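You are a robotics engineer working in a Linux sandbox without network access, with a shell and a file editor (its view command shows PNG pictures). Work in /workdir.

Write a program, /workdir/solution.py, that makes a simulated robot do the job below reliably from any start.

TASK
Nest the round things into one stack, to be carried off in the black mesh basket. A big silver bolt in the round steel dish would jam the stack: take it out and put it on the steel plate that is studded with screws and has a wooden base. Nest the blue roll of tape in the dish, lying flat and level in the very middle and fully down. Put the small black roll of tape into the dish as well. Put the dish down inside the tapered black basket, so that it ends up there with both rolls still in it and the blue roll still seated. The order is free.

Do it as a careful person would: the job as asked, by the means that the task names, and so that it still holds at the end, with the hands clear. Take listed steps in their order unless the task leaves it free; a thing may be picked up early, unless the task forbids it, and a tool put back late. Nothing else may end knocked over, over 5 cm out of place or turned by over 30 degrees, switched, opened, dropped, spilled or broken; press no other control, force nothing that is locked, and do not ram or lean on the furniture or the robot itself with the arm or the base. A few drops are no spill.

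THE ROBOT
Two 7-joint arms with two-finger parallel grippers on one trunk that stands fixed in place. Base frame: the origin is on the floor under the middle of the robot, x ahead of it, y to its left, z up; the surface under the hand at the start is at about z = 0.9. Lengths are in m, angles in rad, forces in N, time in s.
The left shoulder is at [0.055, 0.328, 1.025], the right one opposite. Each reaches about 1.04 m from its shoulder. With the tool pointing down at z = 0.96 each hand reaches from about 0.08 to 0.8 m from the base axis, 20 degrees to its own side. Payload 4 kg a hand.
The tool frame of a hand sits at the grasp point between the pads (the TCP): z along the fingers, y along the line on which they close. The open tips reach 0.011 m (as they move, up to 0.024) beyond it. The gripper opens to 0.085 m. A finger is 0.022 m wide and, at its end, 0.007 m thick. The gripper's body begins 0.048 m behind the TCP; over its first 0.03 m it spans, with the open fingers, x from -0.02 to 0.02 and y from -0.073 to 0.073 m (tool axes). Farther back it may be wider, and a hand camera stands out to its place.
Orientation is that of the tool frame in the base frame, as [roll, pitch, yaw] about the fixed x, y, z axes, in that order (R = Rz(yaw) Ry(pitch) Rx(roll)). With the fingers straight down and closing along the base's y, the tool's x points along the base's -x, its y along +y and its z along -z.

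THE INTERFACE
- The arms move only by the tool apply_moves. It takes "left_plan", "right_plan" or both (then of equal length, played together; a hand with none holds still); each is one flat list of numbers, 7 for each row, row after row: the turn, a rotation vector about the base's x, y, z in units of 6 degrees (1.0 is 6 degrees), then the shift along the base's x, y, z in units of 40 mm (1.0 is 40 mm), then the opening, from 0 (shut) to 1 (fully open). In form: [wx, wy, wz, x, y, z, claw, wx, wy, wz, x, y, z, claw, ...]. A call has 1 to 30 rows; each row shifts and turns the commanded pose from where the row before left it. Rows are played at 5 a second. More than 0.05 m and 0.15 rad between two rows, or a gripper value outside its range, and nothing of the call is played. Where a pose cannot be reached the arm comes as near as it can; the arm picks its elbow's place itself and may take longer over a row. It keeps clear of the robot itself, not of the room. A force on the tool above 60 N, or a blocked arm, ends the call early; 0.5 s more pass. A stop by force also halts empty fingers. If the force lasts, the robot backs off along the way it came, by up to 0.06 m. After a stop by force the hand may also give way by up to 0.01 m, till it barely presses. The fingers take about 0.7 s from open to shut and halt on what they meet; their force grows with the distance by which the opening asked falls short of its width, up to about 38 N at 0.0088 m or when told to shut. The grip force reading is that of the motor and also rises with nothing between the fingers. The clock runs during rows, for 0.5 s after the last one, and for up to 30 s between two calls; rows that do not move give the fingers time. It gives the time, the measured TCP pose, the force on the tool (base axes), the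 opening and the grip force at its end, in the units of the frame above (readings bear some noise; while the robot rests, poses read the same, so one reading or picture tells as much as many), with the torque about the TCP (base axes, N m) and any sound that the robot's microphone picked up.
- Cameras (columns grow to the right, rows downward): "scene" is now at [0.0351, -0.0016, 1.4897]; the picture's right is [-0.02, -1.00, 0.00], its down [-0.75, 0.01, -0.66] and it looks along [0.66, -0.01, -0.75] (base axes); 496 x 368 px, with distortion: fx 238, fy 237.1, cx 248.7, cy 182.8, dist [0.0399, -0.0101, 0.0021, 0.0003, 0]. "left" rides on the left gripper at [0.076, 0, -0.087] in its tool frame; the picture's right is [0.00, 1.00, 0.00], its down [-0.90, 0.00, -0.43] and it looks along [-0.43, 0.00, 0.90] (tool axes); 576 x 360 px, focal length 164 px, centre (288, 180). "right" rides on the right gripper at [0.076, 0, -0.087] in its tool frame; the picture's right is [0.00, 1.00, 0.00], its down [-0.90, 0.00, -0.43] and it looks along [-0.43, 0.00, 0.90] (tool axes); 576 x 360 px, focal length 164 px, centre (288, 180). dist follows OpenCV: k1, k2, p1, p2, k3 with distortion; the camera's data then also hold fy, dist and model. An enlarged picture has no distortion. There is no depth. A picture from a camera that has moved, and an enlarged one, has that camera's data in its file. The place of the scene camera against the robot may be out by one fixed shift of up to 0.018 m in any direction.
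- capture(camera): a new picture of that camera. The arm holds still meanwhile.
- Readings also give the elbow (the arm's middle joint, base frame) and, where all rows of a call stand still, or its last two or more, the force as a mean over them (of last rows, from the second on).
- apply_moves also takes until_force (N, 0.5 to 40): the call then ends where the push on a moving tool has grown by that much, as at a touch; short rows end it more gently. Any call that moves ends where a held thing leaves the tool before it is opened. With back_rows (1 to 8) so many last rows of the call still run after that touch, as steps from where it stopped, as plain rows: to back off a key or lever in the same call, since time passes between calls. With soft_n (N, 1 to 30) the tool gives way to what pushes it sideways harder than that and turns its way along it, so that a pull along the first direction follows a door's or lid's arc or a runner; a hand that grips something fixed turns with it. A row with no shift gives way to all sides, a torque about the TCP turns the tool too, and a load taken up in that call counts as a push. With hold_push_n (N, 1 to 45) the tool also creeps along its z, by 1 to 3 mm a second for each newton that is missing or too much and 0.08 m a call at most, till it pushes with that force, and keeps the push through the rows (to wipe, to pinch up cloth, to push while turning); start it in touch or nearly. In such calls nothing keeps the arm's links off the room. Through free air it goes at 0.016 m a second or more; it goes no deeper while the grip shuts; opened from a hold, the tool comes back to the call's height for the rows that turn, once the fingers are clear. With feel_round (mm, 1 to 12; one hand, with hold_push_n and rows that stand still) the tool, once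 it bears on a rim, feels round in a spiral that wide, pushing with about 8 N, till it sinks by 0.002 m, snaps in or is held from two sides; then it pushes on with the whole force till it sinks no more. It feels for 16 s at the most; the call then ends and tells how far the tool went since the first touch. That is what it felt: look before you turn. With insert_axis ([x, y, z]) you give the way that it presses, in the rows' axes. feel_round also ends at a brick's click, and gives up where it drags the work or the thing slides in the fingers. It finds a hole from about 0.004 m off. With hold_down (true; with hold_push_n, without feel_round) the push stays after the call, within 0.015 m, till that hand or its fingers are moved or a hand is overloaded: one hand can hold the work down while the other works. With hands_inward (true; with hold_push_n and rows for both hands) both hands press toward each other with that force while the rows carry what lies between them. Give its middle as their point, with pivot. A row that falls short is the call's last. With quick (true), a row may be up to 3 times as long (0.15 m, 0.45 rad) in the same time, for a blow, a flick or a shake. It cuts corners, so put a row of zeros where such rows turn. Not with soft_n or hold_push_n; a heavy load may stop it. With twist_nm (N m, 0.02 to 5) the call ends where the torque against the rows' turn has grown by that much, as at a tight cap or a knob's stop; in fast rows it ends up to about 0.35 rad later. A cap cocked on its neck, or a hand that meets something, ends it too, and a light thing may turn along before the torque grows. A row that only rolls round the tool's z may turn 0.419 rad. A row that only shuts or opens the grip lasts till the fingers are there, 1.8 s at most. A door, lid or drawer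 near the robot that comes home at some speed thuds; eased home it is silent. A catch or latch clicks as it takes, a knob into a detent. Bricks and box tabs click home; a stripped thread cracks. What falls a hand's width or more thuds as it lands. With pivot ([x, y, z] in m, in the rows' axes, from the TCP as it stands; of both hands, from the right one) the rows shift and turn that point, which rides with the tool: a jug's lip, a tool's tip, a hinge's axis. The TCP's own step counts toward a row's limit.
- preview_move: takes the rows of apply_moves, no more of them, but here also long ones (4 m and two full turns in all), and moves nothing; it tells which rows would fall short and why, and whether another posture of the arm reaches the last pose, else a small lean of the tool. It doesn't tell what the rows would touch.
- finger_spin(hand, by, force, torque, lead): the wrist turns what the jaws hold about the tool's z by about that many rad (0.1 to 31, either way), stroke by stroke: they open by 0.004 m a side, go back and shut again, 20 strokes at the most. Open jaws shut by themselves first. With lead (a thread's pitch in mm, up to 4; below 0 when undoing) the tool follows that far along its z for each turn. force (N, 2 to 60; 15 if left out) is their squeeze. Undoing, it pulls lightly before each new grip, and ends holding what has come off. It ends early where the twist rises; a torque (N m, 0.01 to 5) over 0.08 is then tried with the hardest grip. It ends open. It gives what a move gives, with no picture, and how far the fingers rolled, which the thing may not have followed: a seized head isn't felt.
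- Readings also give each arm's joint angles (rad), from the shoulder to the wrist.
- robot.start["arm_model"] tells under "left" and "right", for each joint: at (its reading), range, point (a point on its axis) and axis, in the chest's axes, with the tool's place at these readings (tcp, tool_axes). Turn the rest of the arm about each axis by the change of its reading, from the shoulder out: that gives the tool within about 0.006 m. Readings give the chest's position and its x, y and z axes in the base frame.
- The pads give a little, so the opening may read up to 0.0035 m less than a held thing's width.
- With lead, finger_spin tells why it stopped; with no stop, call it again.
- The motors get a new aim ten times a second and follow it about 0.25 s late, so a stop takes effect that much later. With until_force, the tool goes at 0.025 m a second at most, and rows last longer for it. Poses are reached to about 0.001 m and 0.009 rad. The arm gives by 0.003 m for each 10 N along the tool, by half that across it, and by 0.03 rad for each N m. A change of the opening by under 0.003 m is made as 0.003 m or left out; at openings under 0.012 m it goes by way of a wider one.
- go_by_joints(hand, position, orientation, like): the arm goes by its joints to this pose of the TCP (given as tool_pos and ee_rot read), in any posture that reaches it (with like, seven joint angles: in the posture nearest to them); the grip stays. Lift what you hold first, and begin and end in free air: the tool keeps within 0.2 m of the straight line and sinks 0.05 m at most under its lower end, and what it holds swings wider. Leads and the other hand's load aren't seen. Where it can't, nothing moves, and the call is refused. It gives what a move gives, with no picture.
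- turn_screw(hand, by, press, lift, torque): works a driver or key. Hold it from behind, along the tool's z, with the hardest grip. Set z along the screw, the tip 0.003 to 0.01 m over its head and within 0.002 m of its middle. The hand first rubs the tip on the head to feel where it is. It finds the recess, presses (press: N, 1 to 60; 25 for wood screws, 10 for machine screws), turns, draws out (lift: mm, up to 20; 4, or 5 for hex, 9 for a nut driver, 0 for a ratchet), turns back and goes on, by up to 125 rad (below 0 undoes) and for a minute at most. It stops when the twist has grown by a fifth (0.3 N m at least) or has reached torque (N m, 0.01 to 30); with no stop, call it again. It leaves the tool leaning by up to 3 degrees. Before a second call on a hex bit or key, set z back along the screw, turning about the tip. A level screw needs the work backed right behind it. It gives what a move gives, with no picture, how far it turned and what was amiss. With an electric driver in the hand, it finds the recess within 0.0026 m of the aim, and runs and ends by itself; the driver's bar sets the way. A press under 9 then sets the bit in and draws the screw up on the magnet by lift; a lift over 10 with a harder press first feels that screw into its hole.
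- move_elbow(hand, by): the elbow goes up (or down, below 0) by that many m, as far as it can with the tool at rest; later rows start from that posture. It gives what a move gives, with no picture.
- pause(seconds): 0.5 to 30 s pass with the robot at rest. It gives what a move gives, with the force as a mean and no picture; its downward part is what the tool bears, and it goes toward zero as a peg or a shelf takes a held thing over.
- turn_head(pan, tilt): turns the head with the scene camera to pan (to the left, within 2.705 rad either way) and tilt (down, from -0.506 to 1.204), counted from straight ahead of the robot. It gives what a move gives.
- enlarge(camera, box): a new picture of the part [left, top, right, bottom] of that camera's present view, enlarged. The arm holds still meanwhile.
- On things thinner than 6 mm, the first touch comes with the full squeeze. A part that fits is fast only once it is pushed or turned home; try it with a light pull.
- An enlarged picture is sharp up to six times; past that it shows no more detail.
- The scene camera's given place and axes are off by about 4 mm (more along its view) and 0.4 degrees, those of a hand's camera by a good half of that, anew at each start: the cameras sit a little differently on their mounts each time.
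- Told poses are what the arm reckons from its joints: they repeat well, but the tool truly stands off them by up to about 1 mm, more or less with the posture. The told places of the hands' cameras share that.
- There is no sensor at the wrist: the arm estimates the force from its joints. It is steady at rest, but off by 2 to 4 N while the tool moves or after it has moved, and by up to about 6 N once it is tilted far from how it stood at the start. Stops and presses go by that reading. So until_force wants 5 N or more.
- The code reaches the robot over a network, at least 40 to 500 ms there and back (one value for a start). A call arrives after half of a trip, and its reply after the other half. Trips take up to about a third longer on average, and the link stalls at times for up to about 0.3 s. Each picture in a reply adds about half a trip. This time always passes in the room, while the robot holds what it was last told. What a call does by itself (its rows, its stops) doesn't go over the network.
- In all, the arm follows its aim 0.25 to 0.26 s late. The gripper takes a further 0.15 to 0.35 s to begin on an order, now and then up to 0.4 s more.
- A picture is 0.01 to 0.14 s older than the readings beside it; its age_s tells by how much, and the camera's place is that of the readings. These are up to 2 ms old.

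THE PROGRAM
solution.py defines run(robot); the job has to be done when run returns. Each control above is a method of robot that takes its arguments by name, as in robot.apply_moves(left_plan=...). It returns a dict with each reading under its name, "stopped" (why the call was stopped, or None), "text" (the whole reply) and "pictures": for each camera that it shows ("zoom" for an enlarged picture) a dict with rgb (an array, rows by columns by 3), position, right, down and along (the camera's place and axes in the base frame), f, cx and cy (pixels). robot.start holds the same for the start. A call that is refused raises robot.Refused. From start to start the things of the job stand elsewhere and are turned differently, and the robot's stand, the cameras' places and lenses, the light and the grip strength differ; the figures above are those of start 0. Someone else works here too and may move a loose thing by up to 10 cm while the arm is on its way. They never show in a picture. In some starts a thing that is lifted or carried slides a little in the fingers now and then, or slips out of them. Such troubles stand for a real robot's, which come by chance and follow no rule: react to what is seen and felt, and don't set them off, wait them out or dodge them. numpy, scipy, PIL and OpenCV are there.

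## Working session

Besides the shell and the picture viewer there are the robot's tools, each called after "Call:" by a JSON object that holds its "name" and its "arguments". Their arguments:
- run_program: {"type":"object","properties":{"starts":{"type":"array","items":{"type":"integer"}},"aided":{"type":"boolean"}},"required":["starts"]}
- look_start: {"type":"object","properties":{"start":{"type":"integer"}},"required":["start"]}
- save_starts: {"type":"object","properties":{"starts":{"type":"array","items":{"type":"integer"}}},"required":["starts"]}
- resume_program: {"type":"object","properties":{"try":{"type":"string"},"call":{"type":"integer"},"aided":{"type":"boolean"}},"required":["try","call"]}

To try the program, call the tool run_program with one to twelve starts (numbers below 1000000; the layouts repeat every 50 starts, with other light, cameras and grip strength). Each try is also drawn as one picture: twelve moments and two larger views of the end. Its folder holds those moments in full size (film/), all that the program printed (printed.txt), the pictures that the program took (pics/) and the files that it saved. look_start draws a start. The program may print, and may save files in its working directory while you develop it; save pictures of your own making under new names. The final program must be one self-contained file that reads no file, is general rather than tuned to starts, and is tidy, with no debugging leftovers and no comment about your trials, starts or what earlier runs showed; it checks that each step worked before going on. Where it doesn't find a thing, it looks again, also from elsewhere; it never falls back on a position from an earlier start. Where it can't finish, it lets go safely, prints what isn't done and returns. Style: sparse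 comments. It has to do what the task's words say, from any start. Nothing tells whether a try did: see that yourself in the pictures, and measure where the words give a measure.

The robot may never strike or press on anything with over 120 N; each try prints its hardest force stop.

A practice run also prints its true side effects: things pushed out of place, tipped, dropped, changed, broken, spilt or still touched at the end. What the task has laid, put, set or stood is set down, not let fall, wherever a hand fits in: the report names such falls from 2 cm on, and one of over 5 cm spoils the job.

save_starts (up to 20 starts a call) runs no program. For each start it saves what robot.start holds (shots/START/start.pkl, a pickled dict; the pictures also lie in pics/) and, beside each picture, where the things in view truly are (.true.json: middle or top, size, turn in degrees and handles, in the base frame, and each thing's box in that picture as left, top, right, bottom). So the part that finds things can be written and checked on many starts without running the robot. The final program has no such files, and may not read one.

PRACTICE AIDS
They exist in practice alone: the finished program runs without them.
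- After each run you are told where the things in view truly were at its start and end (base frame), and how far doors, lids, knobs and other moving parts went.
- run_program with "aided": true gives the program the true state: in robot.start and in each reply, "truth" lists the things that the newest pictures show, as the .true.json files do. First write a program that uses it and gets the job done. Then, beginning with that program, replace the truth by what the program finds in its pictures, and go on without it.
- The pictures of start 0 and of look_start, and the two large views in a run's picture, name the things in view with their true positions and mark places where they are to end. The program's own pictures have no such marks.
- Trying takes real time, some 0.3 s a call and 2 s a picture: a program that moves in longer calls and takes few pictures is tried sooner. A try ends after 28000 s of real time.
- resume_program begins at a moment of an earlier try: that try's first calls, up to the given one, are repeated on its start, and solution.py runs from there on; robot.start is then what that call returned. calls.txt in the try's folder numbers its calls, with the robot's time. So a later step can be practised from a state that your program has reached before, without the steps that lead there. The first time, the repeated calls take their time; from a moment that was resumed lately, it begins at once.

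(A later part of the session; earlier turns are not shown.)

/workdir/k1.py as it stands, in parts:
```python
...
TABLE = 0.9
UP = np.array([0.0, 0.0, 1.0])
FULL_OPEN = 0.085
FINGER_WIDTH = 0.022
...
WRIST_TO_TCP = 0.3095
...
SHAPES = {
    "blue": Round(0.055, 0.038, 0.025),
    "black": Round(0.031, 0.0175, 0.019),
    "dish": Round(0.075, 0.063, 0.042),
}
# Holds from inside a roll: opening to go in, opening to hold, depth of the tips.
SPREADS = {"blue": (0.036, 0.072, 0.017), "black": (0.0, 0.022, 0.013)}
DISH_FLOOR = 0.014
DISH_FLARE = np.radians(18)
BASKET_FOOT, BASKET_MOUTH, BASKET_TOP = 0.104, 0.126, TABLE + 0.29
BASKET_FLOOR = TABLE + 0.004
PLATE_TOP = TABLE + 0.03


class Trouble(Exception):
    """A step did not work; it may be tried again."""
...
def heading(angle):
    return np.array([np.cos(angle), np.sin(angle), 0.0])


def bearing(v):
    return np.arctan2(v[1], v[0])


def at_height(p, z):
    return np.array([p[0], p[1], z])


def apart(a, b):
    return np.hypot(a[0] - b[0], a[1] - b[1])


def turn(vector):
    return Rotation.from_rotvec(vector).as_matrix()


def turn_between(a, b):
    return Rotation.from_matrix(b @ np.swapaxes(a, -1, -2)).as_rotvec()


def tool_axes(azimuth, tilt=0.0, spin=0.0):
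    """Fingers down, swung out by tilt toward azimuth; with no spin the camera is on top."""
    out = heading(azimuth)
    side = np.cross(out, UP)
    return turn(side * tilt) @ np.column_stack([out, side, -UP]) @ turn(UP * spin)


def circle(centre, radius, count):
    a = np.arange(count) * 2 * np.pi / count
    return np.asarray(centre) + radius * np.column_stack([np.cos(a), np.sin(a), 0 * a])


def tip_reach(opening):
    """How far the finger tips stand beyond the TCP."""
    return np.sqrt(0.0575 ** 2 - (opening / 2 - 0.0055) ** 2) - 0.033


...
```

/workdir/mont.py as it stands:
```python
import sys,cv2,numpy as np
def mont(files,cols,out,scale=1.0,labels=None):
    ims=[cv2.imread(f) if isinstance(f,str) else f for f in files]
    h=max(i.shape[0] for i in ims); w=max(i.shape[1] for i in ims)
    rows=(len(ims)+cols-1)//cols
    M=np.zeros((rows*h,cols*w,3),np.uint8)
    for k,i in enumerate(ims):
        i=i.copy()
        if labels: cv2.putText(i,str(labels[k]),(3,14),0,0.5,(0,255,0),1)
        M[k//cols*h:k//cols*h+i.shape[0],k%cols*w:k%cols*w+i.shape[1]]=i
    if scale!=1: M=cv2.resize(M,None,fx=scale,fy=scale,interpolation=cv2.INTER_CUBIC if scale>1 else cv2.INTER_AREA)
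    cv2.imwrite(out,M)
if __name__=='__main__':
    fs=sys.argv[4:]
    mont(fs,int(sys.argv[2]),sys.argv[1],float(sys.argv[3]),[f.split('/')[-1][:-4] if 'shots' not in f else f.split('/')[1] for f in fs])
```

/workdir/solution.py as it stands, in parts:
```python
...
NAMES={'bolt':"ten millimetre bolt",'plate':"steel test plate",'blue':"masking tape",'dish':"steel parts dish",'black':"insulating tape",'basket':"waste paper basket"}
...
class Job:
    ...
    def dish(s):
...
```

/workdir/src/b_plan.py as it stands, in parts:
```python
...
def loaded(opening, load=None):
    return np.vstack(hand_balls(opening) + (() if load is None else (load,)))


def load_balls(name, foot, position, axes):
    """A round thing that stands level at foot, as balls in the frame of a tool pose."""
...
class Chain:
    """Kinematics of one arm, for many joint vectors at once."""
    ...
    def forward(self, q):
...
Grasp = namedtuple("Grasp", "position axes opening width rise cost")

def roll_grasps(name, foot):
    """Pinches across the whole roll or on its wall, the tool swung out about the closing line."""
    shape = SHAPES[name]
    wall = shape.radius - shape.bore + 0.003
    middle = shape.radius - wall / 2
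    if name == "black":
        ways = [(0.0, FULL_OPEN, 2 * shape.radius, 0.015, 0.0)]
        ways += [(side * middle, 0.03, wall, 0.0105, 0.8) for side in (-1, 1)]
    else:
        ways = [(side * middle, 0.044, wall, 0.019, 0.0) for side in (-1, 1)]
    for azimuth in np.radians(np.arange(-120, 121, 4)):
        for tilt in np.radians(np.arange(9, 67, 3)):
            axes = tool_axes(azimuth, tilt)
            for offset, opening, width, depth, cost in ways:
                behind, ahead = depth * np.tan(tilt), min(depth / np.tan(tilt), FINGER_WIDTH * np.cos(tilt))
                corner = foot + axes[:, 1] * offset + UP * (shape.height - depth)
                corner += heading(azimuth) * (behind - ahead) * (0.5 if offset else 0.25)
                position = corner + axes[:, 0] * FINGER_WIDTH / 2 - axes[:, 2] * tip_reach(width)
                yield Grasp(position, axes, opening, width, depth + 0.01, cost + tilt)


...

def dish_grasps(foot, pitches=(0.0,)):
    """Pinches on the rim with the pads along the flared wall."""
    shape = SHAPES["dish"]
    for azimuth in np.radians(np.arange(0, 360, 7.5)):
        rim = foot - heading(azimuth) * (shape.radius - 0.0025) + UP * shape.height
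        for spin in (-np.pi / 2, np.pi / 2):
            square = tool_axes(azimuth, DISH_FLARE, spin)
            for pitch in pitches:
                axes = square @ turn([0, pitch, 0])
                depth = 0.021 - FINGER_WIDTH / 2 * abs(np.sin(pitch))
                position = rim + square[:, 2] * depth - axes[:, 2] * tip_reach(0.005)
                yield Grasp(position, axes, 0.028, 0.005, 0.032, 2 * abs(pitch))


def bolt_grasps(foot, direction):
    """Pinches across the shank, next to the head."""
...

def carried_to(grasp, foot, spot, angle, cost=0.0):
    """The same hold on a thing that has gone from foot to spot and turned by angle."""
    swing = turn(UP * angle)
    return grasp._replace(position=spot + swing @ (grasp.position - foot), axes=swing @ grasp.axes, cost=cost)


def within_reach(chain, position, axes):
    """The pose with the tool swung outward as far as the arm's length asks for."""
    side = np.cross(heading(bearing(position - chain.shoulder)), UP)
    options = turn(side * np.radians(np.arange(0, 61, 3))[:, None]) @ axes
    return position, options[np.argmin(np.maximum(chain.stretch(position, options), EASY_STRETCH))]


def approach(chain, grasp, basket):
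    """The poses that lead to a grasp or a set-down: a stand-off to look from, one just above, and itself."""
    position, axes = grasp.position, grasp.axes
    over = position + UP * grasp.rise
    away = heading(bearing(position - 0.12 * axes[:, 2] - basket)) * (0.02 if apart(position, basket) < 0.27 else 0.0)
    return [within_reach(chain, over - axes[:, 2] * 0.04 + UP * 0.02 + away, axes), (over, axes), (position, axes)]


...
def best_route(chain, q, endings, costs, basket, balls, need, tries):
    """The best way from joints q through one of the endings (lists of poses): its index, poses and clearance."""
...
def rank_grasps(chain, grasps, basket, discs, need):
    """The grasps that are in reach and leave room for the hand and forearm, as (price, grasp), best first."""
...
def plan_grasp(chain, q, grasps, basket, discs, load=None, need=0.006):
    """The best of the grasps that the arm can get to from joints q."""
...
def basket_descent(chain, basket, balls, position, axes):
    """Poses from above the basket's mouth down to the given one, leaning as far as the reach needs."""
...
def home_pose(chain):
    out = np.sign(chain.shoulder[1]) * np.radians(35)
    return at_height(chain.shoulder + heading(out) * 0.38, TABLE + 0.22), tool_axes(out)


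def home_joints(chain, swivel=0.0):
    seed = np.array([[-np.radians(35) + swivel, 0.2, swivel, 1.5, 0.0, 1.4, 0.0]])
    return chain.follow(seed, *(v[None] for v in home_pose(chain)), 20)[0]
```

View /workdir/v/a.png

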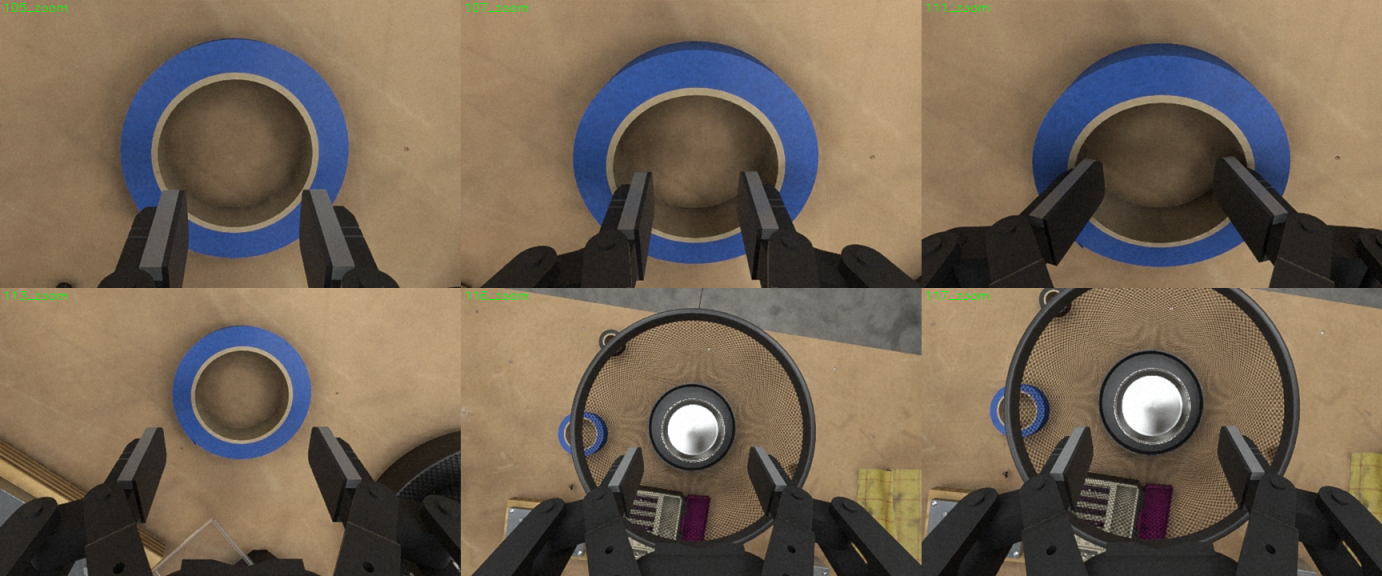

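```bash
cd /workdir && python3 - <<'EOF'
p='src/a_base.py'; s=open(p).read()
a=s.index('# Holds from inside'); b=s.index('DISH_FLOOR =')
s=s[:a]+s[b:]
open(p,'w').write(s)
p='src/b_plan.py'; s=open(p).read()
a=s.index('def roll_grasps('); b=s.index('def dish_grasps(')
s=s[:a]+'''# offset: from the roll's middle along the closing line; depth: of the finger's lowest corner.
Pinch = namedtuple("Pinch", "offset opening width depth cost")
FETCHING = {
    "blue": [Pinch(side * 0.045, 0.044, 0.02, 0.019, 0.0) for side in (-1, 1)],
    "black": [Pinch(0.0, FULL_OPEN, 0.062, 0.015, 0.0)] + [Pinch(side * 0.0228, 0.03, 0.0165, 0.0105, 0.8) for side in (-1, 1)],
}
NESTING = {
    "blue": [Pinch(side * 0.045, 0.034, 0.02, 0.015, 0.0) for side in (-1, 1)],
    "black": [Pinch(0.0, FULL_OPEN, 0.062, 0.0095, 0.0)],
}


def roll_grasps(name, foot, pinches, tilts):
    """Pinches across the whole roll or on its wall, the tool swung out about the closing line."""
    for azimuth in np.radians(np.arange(-120, 121, 4)):
        for tilt in tilts:
            axes = tool_axes(azimuth, tilt)
            for offset, opening, width, depth, cost in pinches:
                behind = depth * np.tan(tilt)
                ahead = min(depth / np.tan(max(tilt, 0.01)), FINGER_WIDTH * np.cos(tilt))
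                corner = foot + axes[:, 1] * offset + UP * (SHAPES[name].height - depth)
                corner += heading(azimuth) * (behind - ahead) * (0.5 if offset or tilt < 0.4 else 0.25)
                position = corner + axes[:, 0] * FINGER_WIDTH / 2 - axes[:, 2] * tip_reach(width)
                yield Grasp(position, axes, opening, width, depth + 0.012, cost + tilt)


'''+s[b:]
s=s.replace("def dish_grasps(foot, pitches=(0.0,)):","def dish_grasps(foot):").replace("for pitch in pitches:\n                axes = square","for pitch in (0.0, -0.2, 0.2):\n                axes = square")
s=s.replace('''def carried_to(grasp, foot, spot, angle, cost=0.0):
    """The same hold on a thing that has gone from foot to spot and turned by angle."""
    swing = turn(UP * angle)
    return grasp._replace(position=spot + swing @ (grasp.position - foot), axes=swing @ grasp.axes, cost=cost)
''','''class Hold(namedtuple("Hold", "name grasp foot")):
    """A thing in the hand: the grasp that took it, and where it stood then."""

    def foot_at(self, position, axes):
        return position + axes @ self.grasp.axes.T @ (self.foot - self.grasp.position)

    def standing(self, spot, angle, cost=0.0):
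        """The hand's pose once the thing stands at spot, turned by angle."""
        swing = turn(UP * angle)
        return self.grasp._replace(position=spot + swing @ (self.grasp.position - self.foot),
                                   axes=swing @ self.grasp.axes, opening=self.grasp.width, cost=cost)
''')
open(p,'w').write(s)
EOF
cat > src/d_arm.py <<'EOF'
# ---------------------------------------------------------------- moving

class Link:
    """The robot and its newest readings."""

    def __init__(self, robot):
        self.robot = robot
        self.readings = robot.start

    def call(self, control, **arguments):
        try:
            reply = getattr(self.robot, control)(**arguments)
        except self.robot.Refused as error:
            raise Trouble(f"{control} was refused: {error}") from None
        if "left_tool_pos" in reply:
            self.readings = reply
        return reply

    def enlarge(self, name, camera, points):
        """A picture from the named camera, enlarged on the given points."""
        height, width = camera["rgb"].shape[:2]
        pixels = np.clip(project(camera, points), 0, [width, height])
        middle = (pixels.min(0) + pixels.max(0)) / 2
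        half = np.array([width, height]) / 2 * max(*np.ptp(pixels, axis=0) / [width, height], 1 / 6)
        middle = np.clip(middle, half, [width, height] - half)
        box = np.round(np.r_[middle - half, middle + half]).astype(int).tolist()
        return self.call("enlarge", camera=name, box=box)["pictures"]["zoom"]


class Arm:
    def __init__(self, link, side):
        self.link, self.side = link, side
        self.chain = Chain(link.robot.start, side)
        self.opening = FULL_OPEN
        self.hold = None
        self.way_out = []
        self.pressed = None
        position, axes = self.pose
        lens = link.robot.start["pictures"][side]
        self.lens = dict(lens, position=(lens["position"] - position) @ axes,
                         **{key: lens[key] @ axes for key in VIEW_AXES})

    def reading(self, name):
        return np.array(self.link.readings[f"{self.side}_{name}"])

    @property
    def pose(self):
        return self.reading("tool_pos"), Rotation.from_euler("xyz", self.reading("ee_rot")).as_matrix()

    @property
    def joints(self):
        return self.reading("joint angles")

    @property
    def gap(self):
        return float(np.clip(self.reading("opening"), 0, FULL_OPEN))

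    @property
    def load(self):
        if self.hold and self.hold.name in SHAPES:
            return load_balls(self.hold.name, self.hold.foot, *self.hold.grasp[:2])
        return None

    @property
    def balls(self):
        return loaded(self.gap, self.load)

    def grips(self):
        """Whether the fingers are shut on something about as wide as the thing that they went for."""
        width = self.hold.grasp.width
        return self.reading("finger_force") > 5 and max(0.0012, 0.8 * width - 0.003) < self.gap < width + 0.011

    def play(self, rows, **options):
        """Gives why the rows were cut short, or None."""
        for i in range(0, len(rows), 30):
            plan = {self.side + "_plan": np.ravel(rows[i:i + 30]).tolist()}
            stopped = self.link.call("apply_moves", **plan, **options)["stopped"]
            if stopped:
                return stopped
        return None

    def row(self, swing=(0, 0, 0), shift=(0, 0, 0)):
        return np.r_[np.divide(swing, np.radians(6)), np.divide(shift, 0.04), self.opening / FULL_OPEN]

    def rows_through(self, poses, pace):
        (position, axes), rows = self.pose, []
        if self.pressed:
            # Rows count from the commanded pose, which a press has left beyond the real one.
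            rows.append(self.row(turn_between(self.pressed[1], axes), position - self.pressed[0]))
            self.pressed = None
        steps = []
        for goal, goal_axes in poses:
            swing, shift = turn_between(axes, goal_axes), goal - position
            count = int(max(np.linalg.norm(shift) / pace, np.linalg.norm(swing) / min(5 * pace, 0.14))) + 1
            steps += [np.array([swing, shift]) / count] * count
            position, axes = goal, goal_axes
        steps[:1] = [0.35 * steps[0], 0.65 * steps[0]]
        steps[-1:] = [0.65 * steps[-1], 0.35 * steps[-1]]
        return rows + [self.row(*step) for step in steps]

    def go(self, poses, pace=0.032, within=0.005):
        """Moves through free air and trims off what is left at the end."""
        for _ in range(2):
            stopped = self.play(self.rows_through(poses, pace) + [self.row()] * 2)
            if stopped:
                raise Trouble(f"the {self.side} arm was stopped: {stopped}")
            poses, pace = poses[-1:], 0.012
            left = np.linalg.norm(self.pose[0] - poses[0][0])
            if left < within:
                break
        if left > 0.006:
            raise Trouble(f"the {self.side} arm fell short of its aim")

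    def settle(self, pose):
        self.go([pose], 0.012, 0.0007)

    def feel(self, poses, force=12):
        """Moves slowly until a push is felt; gives how far above the last pose the hand ends."""
        stopped = self.play(self.rows_through(poses, 0.005) + [self.row()], until_force=force)
        if stopped and "as was asked" not in stopped:
            raise Trouble(f"the {self.side} arm was stopped: {stopped}")
        self.pressed = None if stopped else poses[-1]
        return self.pose[0][2] - poses[-1][0][2]

    def jaws(self, opening, steps=1):
        if opening != self.opening:
            start, rows = self.gap, []
            for self.opening in np.linspace(start, opening, steps + 1)[1:]:
                rows.append(self.row())
            self.play(rows + [self.row()] * 2)

    def release(self, opening):
        self.jaws(opening, 2)
        self.hold = None

    def take_posture(self, joints):
        position, axes = (v[0] for v in self.chain.forward(joints[None])[:2])
        self.link.call("go_by_joints", hand=self.side, position=position.tolist(), like=joints.tolist(),
                       orientation=Rotation.from_matrix(axes).as_euler("xyz").tolist())

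    def look(self, points):
        position, axes = self.pose
        camera = dict(self.lens, position=position + axes @ self.lens["position"],
                      **{key: axes @ self.lens[key] for key in VIEW_AXES})
        return dict(self.link.enlarge(self.side, camera, points), hand=(position, axes, self.gap))


EOF
cat > src/e_job.py <<'EOF'
# ---------------------------------------------------------------- the job

class Job:
    def __init__(self, robot):
        self.link = Link(robot)
        self.left, self.right = Arm(self.link, "left"), Arm(self.link, "right")
        self.at, self.facing = {}, {}
        self.scene, self.scene_shift = None, np.zeros(3)

    # Seeing

    def note(self, name, sighting):
        self.at[name], self.facing[name] = sighting.foot, sighting.facing

    def support(self, name, place):
        """The height of what lies under the named thing at this place."""
        if name in ("basket", "plate"):
            return TABLE
        if name != "dish" and "dish" in self.at and apart(place, self.at["dish"]) < 0.05:
            return self.at["dish"][2] + DISH_FLOOR
        if self.in_basket(place):
            return BASKET_FLOOR
        return PLATE_TOP if self.on_plate(place) else TABLE

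    def in_basket(self, place):
        return apart(place, self.at["basket"]) < BASKET_FOOT

    def on_plate(self, place):
        if "plate" not in self.at:
            return False
        offset, lane = place - self.at["plate"], self.facing["plate"]
        return abs(offset @ lane) < PLATE[0] / 2 and abs(offset @ np.cross(UP, lane)) < PLATE[1] / 2

    def spot(self, arm, name, guess, span):
        """Looks for a thing with a hand's camera within span of the guess."""
        return find(name, arm.look(outline(name, guess, span)), guess, span)

    def see(self, arm, name, span=0.03):
        """Looks at a thing where it should be, then farther round; gives how far its place was off."""
        guess = self.at[name]
        sighting = self.spot(arm, name, guess, span) or self.spot(arm, name, guess, 0.15)
        if sighting is None:
            raise Trouble(f"the {NAMES[name]} is not in the {arm.side} hand's view")
        height = self.support(name, sighting.foot)
        if sighting.foot[2] < height + 0.012:
            sighting.foot[2] = height
        self.note(name, sighting)
        return at_height(sighting.foot - guess, 0)

    def survey(self, *names):
        """Finds things with the head's camera while the arms stand aside."""
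        for arm in (self.left, self.right):
            self.park(arm)
        missing = list(names)
        for pan, areas in SCENE_AREAS:
            if abs(self.link.readings["head pan, tilt"][0] - pan) > 0.05 or self.scene is None:
                self.link.call("turn_head", pan=pan, tilt=HEAD_TILT)
            scene = self.link.call("capture", camera="scene")["pictures"]["scene"]
            if pan == 0:
                self.scene = dict(scene, position=scene["position"] + self.scene_shift)
            pictures = {}
            for name in list(missing):
                sightings = []
                for x, y, span in areas[name == "plate"]:
                    middle = np.array([x, y, TABLE])
                    if name != "basket" and (x, y) not in pictures:
                        pictures[x, y] = self.link.enlarge("scene", scene, circle(middle, span * 1.25, 16))
                    picture = scene if name == "basket" else pictures[x, y]
                    sightings.append(find(name, dict(picture, position=picture["position"] + self.scene_shift), middle, span))
                sightings = [s for s in sightings if s]
                if sightings:
                    self.note(name, max(sightings, key=lambda s: s.quality))
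                    missing.remove(name)
            if not missing:
                return
        raise Trouble(f"the {NAMES[missing[0]]} is nowhere to be seen")

    def look_into_basket(self):
        arm = self.right
        self.over_basket(lambda: (self.at["basket"] + UP * 0.1, tool_axes(bearing(self.at["basket"] - arm.chain.shoulder))))

    def over_basket(self, goal):
        """Brings the right hand over the basket as it stands now; gives the way down to the pose goal()."""
        arm = self.right
        for _ in range(4):
            descent = basket_descent(arm.chain, self.at["basket"], arm.balls, *goal())
            self.travel(arm, descent, 1)
            shift = self.see(arm, "basket")
            if "dish" in self.at and self.in_basket(self.at["dish"] + shift):
                self.at["dish"] = self.at["dish"] + shift
            if np.linalg.norm(shift) < 0.03:
                return basket_descent(arm.chain, self.at["basket"], arm.balls, *goal())
        raise Trouble("the basket does not stay put")

    # Getting about

    def discs(self, *but):
        return [(self.at[name], shape.radius, self.at[name][2] + shape.height)
                for name, shape in SHAPES.items() if name in self.at and name not in but]

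    def travel(self, arm, ending, count):
        """Goes round the basket to the first poses of the ending."""
        if np.linalg.norm(arm.pose[0] - ending[0][0]) < 0.03 and np.linalg.norm(turn_between(arm.pose[1], ending[0][1])) < 0.2:
            return arm.go(ending[:count], 0.02)
        for tries, need in ((8, 0.006), (60, 0.006), (300, 0.003), (100, -0.01)):
            found = best_route(arm.chain, arm.joints, [ending], [0], self.at["basket"], arm.balls, need, tries)
            if found and (found[2] > 0.02 or tries > 8):
                return arm.go(found[1][:3 + count])
        raise Trouble(f"there is no way for the {arm.side} arm")

    def back_out(self, arm):
        position, axes = arm.pose
        if apart(position, self.at["basket"]) < BASKET_MOUTH:
            arm.way_out = basket_descent(arm.chain, self.at["basket"], arm.balls, position, axes)[-2::-1]
        elif position[2] < TABLE + 0.09:
            arm.way_out.insert(0, within_reach(arm.chain, position + UP * 0.04 - axes[:, 2] * 0.03, axes))
        poses, arm.way_out = arm.way_out, []
        if poses:
            arm.go(poses, 0.018)

    def park(self, arm):
        home = home_joints(arm.chain)
        if abs(arm.joints - home).max() > 0.5:
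            self.back_out(arm)
            self.travel(arm, [home_pose(arm.chain)], 1)
        if abs(arm.joints - home).max() > 0.5:
            arm.take_posture(home)

    def plan(self, arm, grasps, *but):
        return plan_grasp(arm.chain, arm.joints, list(grasps), self.at["basket"], self.discs(*but), arm.load)

    def stand_off(self, arm, plan):
        if plan is None:
            raise Trouble(f"the {arm.side} arm can't get there")
        arm.go(plan.route[:4])
        arm.way_out = [plan.route[2]]

    def lift(self, arm, grasp):
        arm.go(approach(arm.chain, grasp, self.at["basket"])[1::-1], 0.012)

    # Taking and setting down

    def take(self, arm, name, grasps):
        """Picks up a thing with one of grasps(), looking twice on the way in."""
        for _ in range(5):
            facing = self.facing[name]
            plan = self.plan(arm, grasps(), name, *["dish"] * (name == "bolt"))
            if plan:
                arm.jaws(plan.grasp.opening)
            self.stand_off(arm, plan)
            shift = self.see(arm, name)
            if np.linalg.norm(shift) > 0.012 or (facing is not None and facing @ self.facing[name] < 0.99):
                continue
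            over, axes = plan.route[4]
            arm.settle((over + shift, axes))
            more = self.see(arm, name, 0.012)
            if np.linalg.norm(more) > 0.012:
                arm.go([plan.route[3]], 0.015)
                continue
            grasp = plan.grasp._replace(position=plan.grasp.position + shift + more)
            if np.linalg.norm(more) > 0.002:
                arm.settle((over + shift + more, axes))
            self.pinch(arm, name, grasp)
            self.lift(arm, grasp)
            return self.check_hold(arm)
        raise Trouble(f"the {NAMES[name]} does not stay put")

    def pinch(self, arm, name, grasp):
        if arm.feel([grasp[:2]]) > 0.004:
            raise Trouble(f"the fingers met something on the way to the {NAMES[name]}")
        arm.jaws(0.0)
        arm.hold = Hold(name, grasp, self.at[name])
        self.check_hold(arm)

    def check_hold(self, arm):
        if not arm.grips():
            raise Trouble(f"the {NAMES[arm.hold.name]} is not in the fingers")

    def set_down(self, arm, plan, opening):
        """From the plan's stand-off on."""
        name = arm.hold.name
        arm.settle(plan.route[4])
        self.check_hold(arm)
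        if arm.feel([(plan.grasp.position - UP * 0.002, plan.grasp.axes)], 9) > 0.02:
            raise Trouble(f"something is under the {NAMES[name]}")
        self.at[name] = arm.hold.foot_at(*plan.grasp[:2])
        arm.release(opening)
        self.lift(arm, plan.grasp)

    def set_aside(self, arm, reach=0.7):
        """Sets the held thing down on bare table, within reach of the right shoulder."""
        hold = arm.hold
        self.back_out(arm)
        spots = free_spots(self.scene, SHAPES[hold.name].radius if hold.name in SHAPES else 0.035)
        spots = [s for s in spots if apart(s, self.right.chain.shoulder) < reach and apart(s, self.at["basket"]) > 0.24]
        spots.sort(key=lambda s: apart(s, hold.foot))
        chosen = []
        for spot in spots:
            if len(chosen) < 5 and all(apart(spot, other) > 0.06 for other in chosen):
                chosen.append(spot)
        options = [hold.standing(spot, angle, 3 * apart(spot, hold.foot))
                   for spot in chosen for angle in np.radians(np.arange(0, 360, 10))]
        plan = self.plan(arm, options, hold.name)
        self.stand_off(arm, plan)
        self.set_down(arm, plan, hold.grasp.opening)

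    # The steps

    def get_ready(self):
        for arm in (self.left, self.right):
            if abs(arm.joints - home_joints(arm.chain)).max() > 0.5 and "basket" not in self.at:
                position, axes = arm.pose
                arm.go([(at_height(home_pose(arm.chain)[0] * [0.85, 0.8, 1], max(position[2], TABLE + 0.25)), axes)])
                arm.take_posture(home_joints(arm.chain))
        self.survey("basket")
        self.look_into_basket()
        near = self.at["basket"]
        self.survey("basket")
        if np.linalg.norm(near - self.at["basket"]) > 0.045:
            raise Trouble("the basket has been moved")
        self.scene_shift += near - self.at["basket"]
        self.at["basket"] = near

    def refresh(self, *names):
        """A survey that keeps the basket's place as the hand's camera gave it, unless it has changed."""
        basket = self.at["basket"]
        self.survey("basket", *names)
        shift = at_height(self.at["basket"] - basket, 0)
        self.at["basket"] = basket + shift * (np.linalg.norm(shift) > 0.012)
        for name in names:
            self.at[name][2] = self.support(name, self.at[name])

    def move_bolt(self):
        arm = self.left
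        self.refresh("plate", "dish")
        if "bolt" not in self.at:
            self.note("bolt", Sighting(self.at["dish"] + UP * DISH_FLOOR, heading(-np.pi / 2), 0))
        self.take(arm, "bolt", lambda: bolt_grasps(self.at["bolt"], self.facing["bolt"]))
        for _ in range(4):
            angle = bearing(self.facing["plate"]) - bearing(self.facing["bolt"])
            options = [arm.hold.standing(at_height(self.at["plate"], PLATE_TOP), angle + flip) for flip in (0, np.pi)]
            plan, lane = self.plan(arm, options), self.facing["plate"]
            self.stand_off(arm, plan)
            if np.linalg.norm(self.see(arm, "plate")) < 0.004 and abs(lane @ self.facing["plate"]) > 0.997:
                break
        else:
            raise Trouble("the plate does not stay put")
        self.set_down(arm, plan, 0.021)
        self.see(arm, "bolt", 0.015)
        if not self.on_plate(self.at["bolt"]):
            raise Trouble("the bolt is not on the plate")

    def move_dish(self):
        arm = self.right
        self.refresh("dish")
        self.take(arm, "dish", lambda: dish_grasps(self.at["dish"]))
        hold = arm.hold
        side = np.sign((hold.foot - hold.grasp.position) @ hold.grasp.axes[:, 1])
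        azimuth = bearing(self.at["basket"] - arm.chain.shoulder) + side * np.radians(60)
        out = heading(azimuth)

        def resting():
            middle = self.at["basket"] - heading(azimuth - side * np.radians(15)) * 0.021
            position = at_height(middle + out * 0.0725, BASKET_FLOOR + hold.grasp.position[2] - hold.foot[2])
            return position, within_reach(arm.chain, position + UP * 0.03, tool_axes(azimuth, np.radians(12), side * np.pi / 2))[1]

        # The dish goes in aslant; it meets the floor with one edge and levels out as the hand sinks.
        descent = self.over_basket(lambda: (resting()[0] - out * 0.017 + UP * 0.055, resting()[1]))
        position, axes = resting()
        arm.go(descent, 0.015)
        self.check_hold(arm)
        if arm.feel([(position - out * 0.004 + UP * 0.022, axes), (position - UP * 0.008, axes)], 22) > 0.035:
            raise Trouble("the dish did not come down in the basket")
        self.at["dish"] = at_height(position - out * 0.065, BASKET_FLOOR)
        arm.release(0.026)
        arm.go([(position + UP * 0.04 - out * 0.012, axes)] + descent[-2::-1], 0.015)
        self.look_into_basket()
        self.see(arm, "dish")
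        if not self.in_basket(self.at["dish"]):
            raise Trouble("the dish is not in the basket")

    def nest_pinch(self, name):
        """The pinch and tilt with which a roll can stand level in the dish."""
        floor, rated = self.at["dish"] + UP * DISH_FLOOR, []
        for pinch in NESTING[name]:
            for tilt in np.radians(np.arange(3, 22, 3)):
                grasps = [g._replace(opening=g.width + 0.008) for g in roll_grasps(name, floor, [pinch], [tilt])]
                rated += [(price, pinch, tilt, g) for price, g in rank_grasps(self.right.chain, grasps, self.at["basket"], [], -0.002)[:1]]
        if not rated:
            raise Trouble("the dish is out of reach")
        return min(rated, key=lambda item: item[0])[1:]

    def bring_roll(self, name):
        """Ends with the roll in the right hand, just above its place in the dish; gives the hand's turn there."""
        arm = self.right
        self.refresh(name)
        pinch, tilt, aim = self.nest_pinch(name)

        def grasps():
            return roll_grasps(name, self.at[name], [pinch], [tilt])

        plan = self.plan(arm, grasps(), name)
        if plan is None or plan.price > -0.9:
            self.fetch(name, 0.655 + WRIST_TO_TCP * np.sin(tilt))
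        self.take(arm, name, grasps)
        arm.way_out = []
        angle = bearing(aim.axes[:, 1]) - bearing(arm.hold.grasp.axes[:, 1])
        descent = self.over_basket(lambda: arm.hold.standing(self.at["dish"] + UP * (DISH_FLOOR + 0.04), angle)[:2])
        arm.go(descent, 0.015)
        self.check_hold(arm)

    def fetch(self, name, reach):
        """Brings a roll from afar to where the right hand can take it from above."""
        def grasps():
            return roll_grasps(name, self.at[name], FETCHING[name], np.radians(np.arange(9, 67, 3)))

        plans = [(self.plan(arm, grasps(), name), arm) for arm in (self.left, self.right)]
        plans = [(plan.price, arm) for plan, arm in plans if plan]
        if not plans:
            raise Trouble(f"the {NAMES[name]} is out of reach")
        arm = min(plans, key=lambda item: item[0])[1]
        self.take(arm, name, grasps)
        self.set_aside(arm, reach)
        self.park(self.left)

    def centre_over(self, target):
        """Shifts the hand until the held roll is right above the target."""
        arm = self.right
        for _ in range(3):
            position, axes = arm.pose
            held = self.spot(arm, arm.hold.name, arm.hold.foot_at(position, axes), 0.012)
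            if held is None:
                raise Trouble(f"the {NAMES[arm.hold.name]} can't be made out in the hand")
            self.see(arm, target, 0.012)
            shift = at_height(self.at[target] - held.foot, 0)
            if np.linalg.norm(shift) < 0.0008:
                break
            arm.settle((position + shift, axes))

    def lower_roll(self, height, press, opening):
        """Lowers the held roll until its foot is at this height, lets go and lifts the fingers out."""
        arm, name = self.right, self.right.hold.name
        position, axes = arm.pose
        end = position + UP * (height - arm.hold.foot_at(position, axes)[2])
        if arm.feel([(end - UP * press, axes)], 9) > 0.016:
            raise Trouble(f"the {NAMES[name]} did not go down into the dish")
        arm.release(opening)
        self.at[name] = self.at["dish"] + UP * DISH_FLOOR
        arm.go([(end + UP * 0.045, axes)], 0.008)
        self.see(arm, name, 0.015)

    def nest_blue(self):
        arm = self.right
        self.bring_roll("blue")
        self.centre_over("dish")
        self.lower_roll(self.at["dish"][2] + DISH_FLOOR, 0.002, 0.026)
        self.see(arm, "dish", 0.012)
        if apart(self.at["blue"], self.at["dish"]) > 0.002:
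            print("OFF CENTRE", self.at["blue"] - self.at["dish"])

    def nest_black(self):
        arm = self.right
        self.bring_roll("black")
        self.centre_over("blue")
        # The fingers don't fit into the blue roll's hole, so they stop just above it.
        under_tips = SHAPES["black"].height - NESTING["black"][0].depth
        self.lower_roll(self.at["dish"][2] + DISH_FLOOR + SHAPES["blue"].height + 0.0015 - under_tips, 0.0, 0.07)
        self.see(arm, "blue", 0.012)
        self.see(arm, "dish", 0.012)

    def recover(self):
        for arm in (self.left, self.right):
            if arm.hold and arm.grips():
                self.set_aside(arm)
            elif arm.hold:
                self.at[arm.hold.name] = at_height(arm.hold.foot_at(*arm.pose), TABLE)
                arm.release(arm.hold.grasp.opening)

    def work(self):
        for step in (self.get_ready, self.move_bolt, self.move_dish, self.nest_blue, self.nest_black):
            for _ in range(4):
                try:
                    step()
                    break
                except Trouble as trouble:
                    print(f"Trying again: {trouble}")
                    self.recover()
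            else:
                print("Not done:", step.__name__)
                break
        self.park(self.right)


def run(robot):
    Job(robot).work()
EOF
cat > src/c_cam.py <<'EOF'
# ---------------------------------------------------------------- pictures

VIEW_AXES = ("right", "down", "along")
HEAD_TILT = 0.87
# For each pan of the head: squares (x, y, half side) to search for the round things, and for the plate.
SCENE_AREAS = [
    (0.0, ([(0.75, 0.24, 0.26), (0.75, -0.2, 0.26)], [(0.33, 0.13, 0.24)])),
    (0.0, ([(0.35, 0.22, 0.24), (0.35, -0.22, 0.24)], [(0.45, 0.0, 0.4)])),
    (0.6, ([(0.7, 0.6, 0.3)], [(0.35, 0.5, 0.3)])),
    (-0.6, ([(0.7, -0.6, 0.3)], [(0.35, -0.5, 0.3)])),
]
Sighting = namedtuple("Sighting", "foot facing quality")


def project(camera, points):
    offset = np.asarray(points) - camera["position"]
    depth = np.maximum(offset @ camera["along"], 1e-3)
    x, y = offset @ camera["right"] / depth, offset @ camera["down"] / depth
    if camera.get("dist") is not None:
        k1, k2, p1, p2, k3 = camera["dist"]
        r2 = np.minimum(x * x + y * y, 4.0)
        gain = 1 + r2 * (k1 + r2 * (k2 + r2 * k3))
        x, y = x * gain + 2 * p1 * x * y + p2 * (r2 + 2 * x * x), y * gain + p1 * (r2 + 2 * y * y) + 2 * p2 * x * y
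    return np.stack([camera["cx"] + camera["f"] * x, camera["cy"] + camera.get("fy", camera["f"]) * y], -1)


def outline(name, foot, margin):
    radius, height = {"bolt": (0.035, 0.02), "plate": (0.125, 0.03), "basket": (0.13, 0.29)}.get(name) or SHAPES[name][::2]
    return np.vstack([circle(foot + UP * z, radius + margin, 12) for z in (0, height)])


EOF
python3 - <<'EOF'
p='/workdir/src/a_base.py'; s=open(p).read()
s=s.replace("PLATE_TOP = TABLE + 0.03\n","PLATE, PLATE_TOP = (0.19, 0.1), TABLE + 0.03\nNAMES = {\"bolt\": \"bolt\", \"plate\": \"steel plate\", \"dish\": \"dish\", \"basket\": \"basket\",\n         \"blue\": \"blue roll\", \"black\": \"black roll\"}\n")
open(p,'w').write(s)
EOF
cat > ex/dev.py <<'EOF'


# ======== development wrapper
import pickle
np.set_printoptions(precision=4,suppress=True,linewidth=200)
TRUE={'bolt':"ten millimetre bolt",'plate':"steel test plate",'blue':"masking tape",'dish':"steel parts dish",'black':"insulating tape",'basket':"waste paper basket"}
TR={}; LOG=[]; OUT=[]; J=[None]
def say(*a): OUT.append(f"{J[0].link.readings['t']:6.1f} "+' '.join(str(x) for x in a))
def _note(r):
    for t in r.get('truth') or []:
        for k,n in TRUE.items():
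            if t['name']==n: TR[k]=dict(t,t=r.get('t'))
    for p in (r.get('pictures') or {}).values(): p['truth']={k:TR[k] for k,n in TRUE.items() if any(t['name']==n for t in r.get('truth') or [])}
_call=Link.call
def call(s,control,**a):
    r=_call(s,control,**a); _note(r)
    if r.get('stopped'): say('STOP',r['stopped'][:75],s.readings['left_tool_pos'],s.readings['right_tool_pos'])
    h=[l for l in r['text'].split('\n') if 'heard' in l]
    if h: say(h)
    return r
Link.call=call
def true_find(name,picture,guess,span):
    t=picture['truth'].get(name)
    if not t: return None
    foot=at_height(t['centre'],t['centre'][2]-{'bolt':.009,'plate':.016,'blue':.0125,'black':.0095,'dish':.021,'basket':.145}[name])
    if abs(foot-guess)[:2].max()>span: return None
    return Sighting(foot,{'bolt':-1,'plate':1}[name]*heading(np.radians(t['yaw'])) if name in('bolt','plate') else None,1.)
_find=globals().get('find')
def find(name,picture,guess,span,*a,**k):
    s=true_find(name,picture,guess,span) if USE_TRUTH else _find(name,picture,guess,span,*a,**k)
    t=picture['truth'].get(name); arm=J[0].right if 'hand' in picture and np.allclose(picture['hand'][0],J[0].right.pose[0]) else J[0].left
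    LOG.append(dict(name=name,pic=picture,guess=np.array(guess),span=span,held=arm.hold.name if 'hand' in picture and arm.hold else None,known={k:np.array(v) for k,v in J[0].at.items()},found=s and (s.foot.copy(),s.facing,s.quality),t=J[0].link.readings['t']))
    if s or 'hand' in picture: say('find',len(LOG)-1,name,'H' if 'hand' in picture else 'S',s and s.foot,s and round(s.quality,2),'| true',t and (t['centre'],t['tilt'],t['yaw']))
    return s
if 'free_spots' not in globals():
    def free_spots(scene,radius):
        return [np.array([x,y,TABLE]) for x in np.arange(.54+radius,.9,.01) for y in np.arange(-.55,.35,.01) if all(apart((x,y),c)>r+radius+.04 for c,r,_ in J[0].discs())]
def _trace(cls,name,after=lambda s,r,*a:''):
    f=getattr(cls,name)
    def g(s,*a,**k):
        r=f(s,*a,**k); say(name,after(s,r,*a)); return r
    setattr(cls,name,g)
_trace(Arm,'feel',lambda s,r,*a:f"{s.side} short {r:.4f} F {s.reading('ft_force')} o {s.gap}")
_trace(Job,'pinch',lambda s,r,arm,*a:f"{a[0]} o {arm.gap} {arm.reading('finger_force')}")
_trace(Job,'check_hold',lambda s,r,arm:f"o {arm.gap}")
_trace(Job,'stand_off',lambda s,r,arm,p:f"{arm.side} az {np.degrees(bearing(p.grasp.axes[:,2])):.0f} tilt {np.degrees(np.arccos(min(1,-p.grasp.axes[2,2]))):.0f} o {p.grasp.opening:.3f} price {p.price:.2f}")
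_trace(Job,'nest_pinch',lambda s,r,n:f"{r[0].offset} tilt {np.degrees(r[1]):.0f} az {np.degrees(bearing(r[2].axes[:,2])):.0f}")
_print=print
def print(*a): say('PRINT',*a); _print(*a)
def run(robot):
    _note(robot.start); J[0]=j=Job(robot)
    try: j.work()
    finally:
        if TR: j.link.call('capture',camera='scene')
        pickle.dump(LOG,open('log.pkl','wb')); open('trace.txt','w').write('\n'.join(OUT)+'\n')
        for l in OUT:
            if 'STOP' in l and 'as was' not in l and 'changed by' not in l: _print(l)
EOF
cat > mk.sh <<'EOF'
cat src/a_base.py src/b_plan.py src/c_cam.py > k1.py
cat src/a_base.py src/b_plan.py src/c_cam.py src/d_arm.py src/e_job.py > solution.py
case "$1" in
 truth) echo "USE_TRUTH=True" >> solution.py; cat ex/dev.py >> solution.py;;
 dev) echo "USE_TRUTH=False" >> solution.py; cat ex/dev.py >> solution.py;;
 final) ;;
 *) cat $1 >> solution.py;;
esac
python3 -m py_compile solution.py
EOF
sh mk.sh truth
```

```text
(no output)
```

Call:
{"name": "run_program", "arguments": {"starts": [1], "aided": true}}

```text
start 1: the program ran to its end; ended at 350 s after 152 calls; force stops 0; side effects: none; picture: runs/015_start1/film.png
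truly, at the start (base frame, m): ten millimetre bolt middle [0.68, 0.09, 0.923], turned 90.0 degrees; steel test plate middle [0.362, 0.078, 0.916], turned -87.0 degrees; masking tape middle [0.865, 0.221, 0.912], turned -59.0 degrees; steel parts dish middle [0.68, 0.09, 0.921], turned 90.0 degrees; insulating tape middle [0.851, 0.002, 0.909], turned -126.0 degrees; waste paper basket middle [0.673, -0.226, 1.045], turned -175.0 degrees; gauge spindle middle [0.39, 0.409, 0.937], turned to 0.0 degrees (shut 0.0, open 122.0); red peak hand middle [0.384, 0.402, 0.932], turned to 0.0 degrees (shut 0.0, open 124.0); torque gauge middle [0.39, 0.41, 0.915], turned 90.0 degrees; purple case lid middle [0.383, -0.278, 0.909], turned to 190.6 degrees (shut 0.0, open 191.0); extension bar middle [0.323, -0.195, 0.932], turned -90.0 degrees; back cover screw middle [0.322, -0.502, 0.941], turned 90.0 degrees; ratchet collar middle [0.227, -0.308, 0.917], turned to -0.0 degrees (shut -24.0, open 24.0); ratchet screwdriver middle [0.223, -0.369, 0.916], turned -3.0 degrees; magnetic bit holder middle [0.229, -0.261, 0.919], turned to -0.0 degrees (shut 0.0, open 360.0); seven millimetre socket middle [0.348, -0.167, 0.923], turned 79.0 degrees
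truly, at the end (base frame, m): ten millimetre bolt middle [0.362, 0.078, 0.939], turned 92.0 degrees; steel test plate middle [0.362, 0.078, 0.916], turned -87.0 degrees; masking tape middle [0.667, -0.237, 0.93], turned -177.0 degrees; steel parts dish middle [0.668, -0.236, 0.925], turned -24.0 degrees; insulating tape middle [0.668, -0.238, 0.927], turned -146.0 degrees; waste paper basket middle [0.673, -0.233, 1.045], turned -175.0 degrees; box cover plate middle [0.35, -0.55, 0.941], turned 90.0 degrees; front cover screw middle [0.378, -0.598, 0.941], turned 90.0 degrees; die-cast box middle [0.35, -0.55, 0.92], turned 90.0 degrees; gauge spindle middle [0.39, 0.409, 0.937], turned to 0.0 degrees (shut 0.0, open 122.0); red peak hand middle [0.384, 0.402, 0.932], turned to 0.0 degrees (shut 0.0, open 124.0); torque gauge middle [0.39, 0.41, 0.915], turned 90.0 degrees; sheared bolt head middle [0.52, 0.515, 0.905], turned 105.0 degrees; ratchet screwdriver middle [0.223, -0.369, 0.916], turned -3.0 degrees; ten millimetre nut middle [0.6, 0.515, 0.904], turned 90.0 degrees; ten millimetre washer middle [0.63, 0.565, 0.901], turned 115.0 degrees
truly, parts that move: gauge spindle turns from 0 (shut) to 122 (open) degrees: 0 at the start, 0 to 0 on the way, 0 at the end; red peak hand turns from 0 (shut) to 124 (open) degrees: 0 at the start, 0 to 0 on the way, 0 at the end; purple case lid turns from 0 (shut) to 191 (open) degrees: 190.6 at the start, 190.6 to 190.6 on the way, 190.6 at the end; ratchet collar turns from -24 (shut) to 24 (open) degrees: -0 at the start, -0 to -0 on the way, -0 at the end; magnetic bit holder turns from 0 (shut) to 360 (open) degrees: -0 at the start, -0 to -0 on the way, -0 at the end; clear bit cover turns from 0 (shut) to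 200 (open) degrees: 200 at the start, 200 to 200 on the way, 200 at the end
```

```bash
cd /workdir && sed -n '30,200p' runs/015_start1/trace.txt | cut -c1-170; python3 mont.py v/a.png 4 0.6 $(ls runs/015_start1/pics/*zoom.png | tail -28)
```

```text
 118.5 STOP stopped in row 17 (right hand): the force on the tool changed by as much as [0.3659, 0.5464, 1.1203] [0.6871, -0.1769, 0.9532]
 118.5 feel right short 0.0119 F [-0.8  1.6  1.4] o 0.0132
 133.1 find 21 basket H [ 0.672 -0.233  0.9  ] 1.0 | true ([0.672, -0.233, 1.045], 0, -175.0)
 133.1 find 22 dish H [ 0.667 -0.238  0.904] 1.0 | true ([0.667, -0.238, 0.925], 0, -23.0)
 139.2 find 24 basket S [ 0.672 -0.233  0.9  ] 1.0 | true ([0.672, -0.233, 1.045], 0, -175.0)
 139.2 find 25 blue S [0.865  0.221  0.8995] 1.0 | true ([0.865, 0.221, 0.912], 0, -59.0)
 139.2 nest_pinch -0.045 tilt 3 az -32
 148.0 stand_off left az 0 tilt 27 o 0.044 price -1.04
 148.0 find 27 blue H [0.865  0.221  0.8995] 1.0 | true ([0.865, 0.221, 0.912], 0, -59.0)
 152.3 find 28 blue H [0.865  0.221  0.8995] 1.0 | true ([0.865, 0.221, 0.912], 0, -59.0)
 155.2 feel left short -0.0001 F [ 1.4 -1.1  2.6] o 0.0444
 157.1 check_hold o 0.02
 157.1 pinch blue o 0.02 28.2
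 160.3 check_hold o 0.02
 167.9 stand_off left az -30 tilt 27 o 0.020 price -0.58
 170.3 check_hold o 0.02
 173.0 feel left short 0.0022 F [ 0.7 -0.7  5.5] o 0.02
 195.6 stand_off right az 56 tilt 3 o 0.034 price -1.27
 195.6 find 29 blue H [0.605  0.051  0.8995] 1.0 | true ([0.605, 0.051, 0.912], 0, -89.0)
 198.5 find 30 blue H [0.605  0.051  0.8995] 1.0 | true ([0.605, 0.051, 0.912], 0, -89.0)
 201.1 feel right short 0.0011 F [ 1.6  0.  -0.4] o 0.0336
 202.8 check_hold o 0.0188
 202.8 pinch blue o 0.0188 27.8
 206.1 check_hold o 0.0188
 211.7 find 31 basket H [ 0.672 -0.233  0.9  ] 1.0 | true ([0.672, -0.233, 1.045], 0, -175.0)
 219.7 check_hold o 0.0188
 219.7 find 32 blue H [ 0.666  -0.238   0.9565] 1.0 | true ([0.666, -0.238, 0.969], 1, -176.0)
 219.7 find 33 dish H [ 0.667 -0.238  0.904] 1.0 | true ([0.667, -0.238, 0.925], 0, -23.0)
 222.0 find 34 blue H [ 0.668  -0.238   0.9565] 1.0 | true ([0.668, -0.238, 0.969], 1, -176.0)
 222.0 find 35 dish H [ 0.667 -0.238  0.904] 1.0 | true ([0.667, -0.238, 0.925], 0, -23.0)
 224.1 find 36 blue H [ 0.667  -0.238   0.9565] 1.0 | true ([0.667, -0.238, 0.969], 1, -176.0)
 224.1 find 37 dish H [ 0.667 -0.238  0.904] 1.0 | true ([0.667, -0.238, 0.925], 0, -23.0)
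 227.5 feel right short 0.0017 F [-0.8 -0.8  0.9] o 0.0188
 232.4 find 38 blue H [ 0.667  -0.237   0.9175] 1.0 | true ([0.667, -0.237, 0.93], 0, -177.0)
 232.4 find 39 dish H [ 0.668 -0.236  0.904] 1.0 | true ([0.668, -0.236, 0.925], 0, -24.0)
 245.2 find 41 basket S [ 0.673 -0.233  0.9  ] 1.0 | true ([0.673, -0.233, 1.045], 0, -175.0)
 245.2 find 42 black S [0.851  0.002  0.8995] 1.0 | true ([0.851, 0.002, 0.909], 0, -126.0)
 245.2 find 43 black S [0.851  0.002  0.8995] 1.0 | true ([0.851, 0.002, 0.909], 0, -126.0)
 245.2 nest_pinch 0.0 tilt 6 az 24
 254.9 stand_off left az -24 tilt 36 o 0.085 price -0.95
 254.9 find 44 black H [0.851  0.002  0.8995] 1.0 | true ([0.851, 0.002, 0.909], 0, -126.0)
 257.6 find 45 black H [0.851  0.002  0.8995] 1.0 | true ([0.851, 0.002, 0.909], 0, -126.0)
 260.2 feel left short -0.0006 F [ 1.  -0.8  3.3] o 0.085
 262.1 check_hold o 0.0604
 262.1 pinch black o 0.0604 27.8
 265.3 check_hold o 0.0604
 272.8 stand_off left az -34 tilt 36 o 0.062 price -0.97
 277.1 check_hold o 0.0604
 279.5 feel left short 0.0015 F [ 0.4 -0.7  5.2] o 0.0604
 303.8 stand_off right az 36 tilt 6 o 0.085 price -1.25
 303.8 find 46 black H [0.651  0.011  0.8995] 1.0 | true ([0.651, 0.011, 0.909], 0, -136.0)
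 306.7 find 47 black H [0.651  0.011  0.8995] 1.0 | true ([0.651, 0.011, 0.909], 0, -136.0)
 309.2 feel right short 0.0002 F [-1.5  2.  -1.6] o 0.085
 311.5 check_hold o 0.0612
 311.5 pinch black o 0.0612 27.9
 314.8 check_hold o 0.0612
 322.6 find 48 basket H [ 0.673 -0.233  0.9  ] 1.0 | true ([0.673, -0.233, 1.045], 0, -175.0)
 329.2 check_hold o 0.0612
 329.2 find 49 black H [ 0.669  -0.235   0.9565] 1.0 | true ([0.669, -0.235, 0.966], 0, -148.0)
 329.2 find 50 blue H [ 0.667  -0.237   0.9175] 1.0 | true ([0.667, -0.237, 0.93], 0, -177.0)
 331.3 find 51 black H [ 0.667  -0.237   0.9575] 1.0 | true ([0.667, -0.237, 0.967], 0, -148.0)
 331.3 find 52 blue H [ 0.667  -0.237   0.9175] 1.0 | true ([0.667, -0.237, 0.93], 0, -177.0)
 334.0 feel right short -0.0009 F [-0.1 -1.  -2. ] o 0.0612
 338.9 find 53 black H [ 0.668  -0.238   0.9175] 1.0 | true ([0.668, -0.238, 0.927], 0, -146.0)
 338.9 find 54 blue H [ 0.667  -0.237   0.9175] 1.0 | true ([0.667, -0.237, 0.93], 0, -177.0)
 338.9 find 55 dish H [ 0.668 -0.236  0.904] 1.0 | true ([0.668, -0.236, 0.925], 0, -24.0)
```

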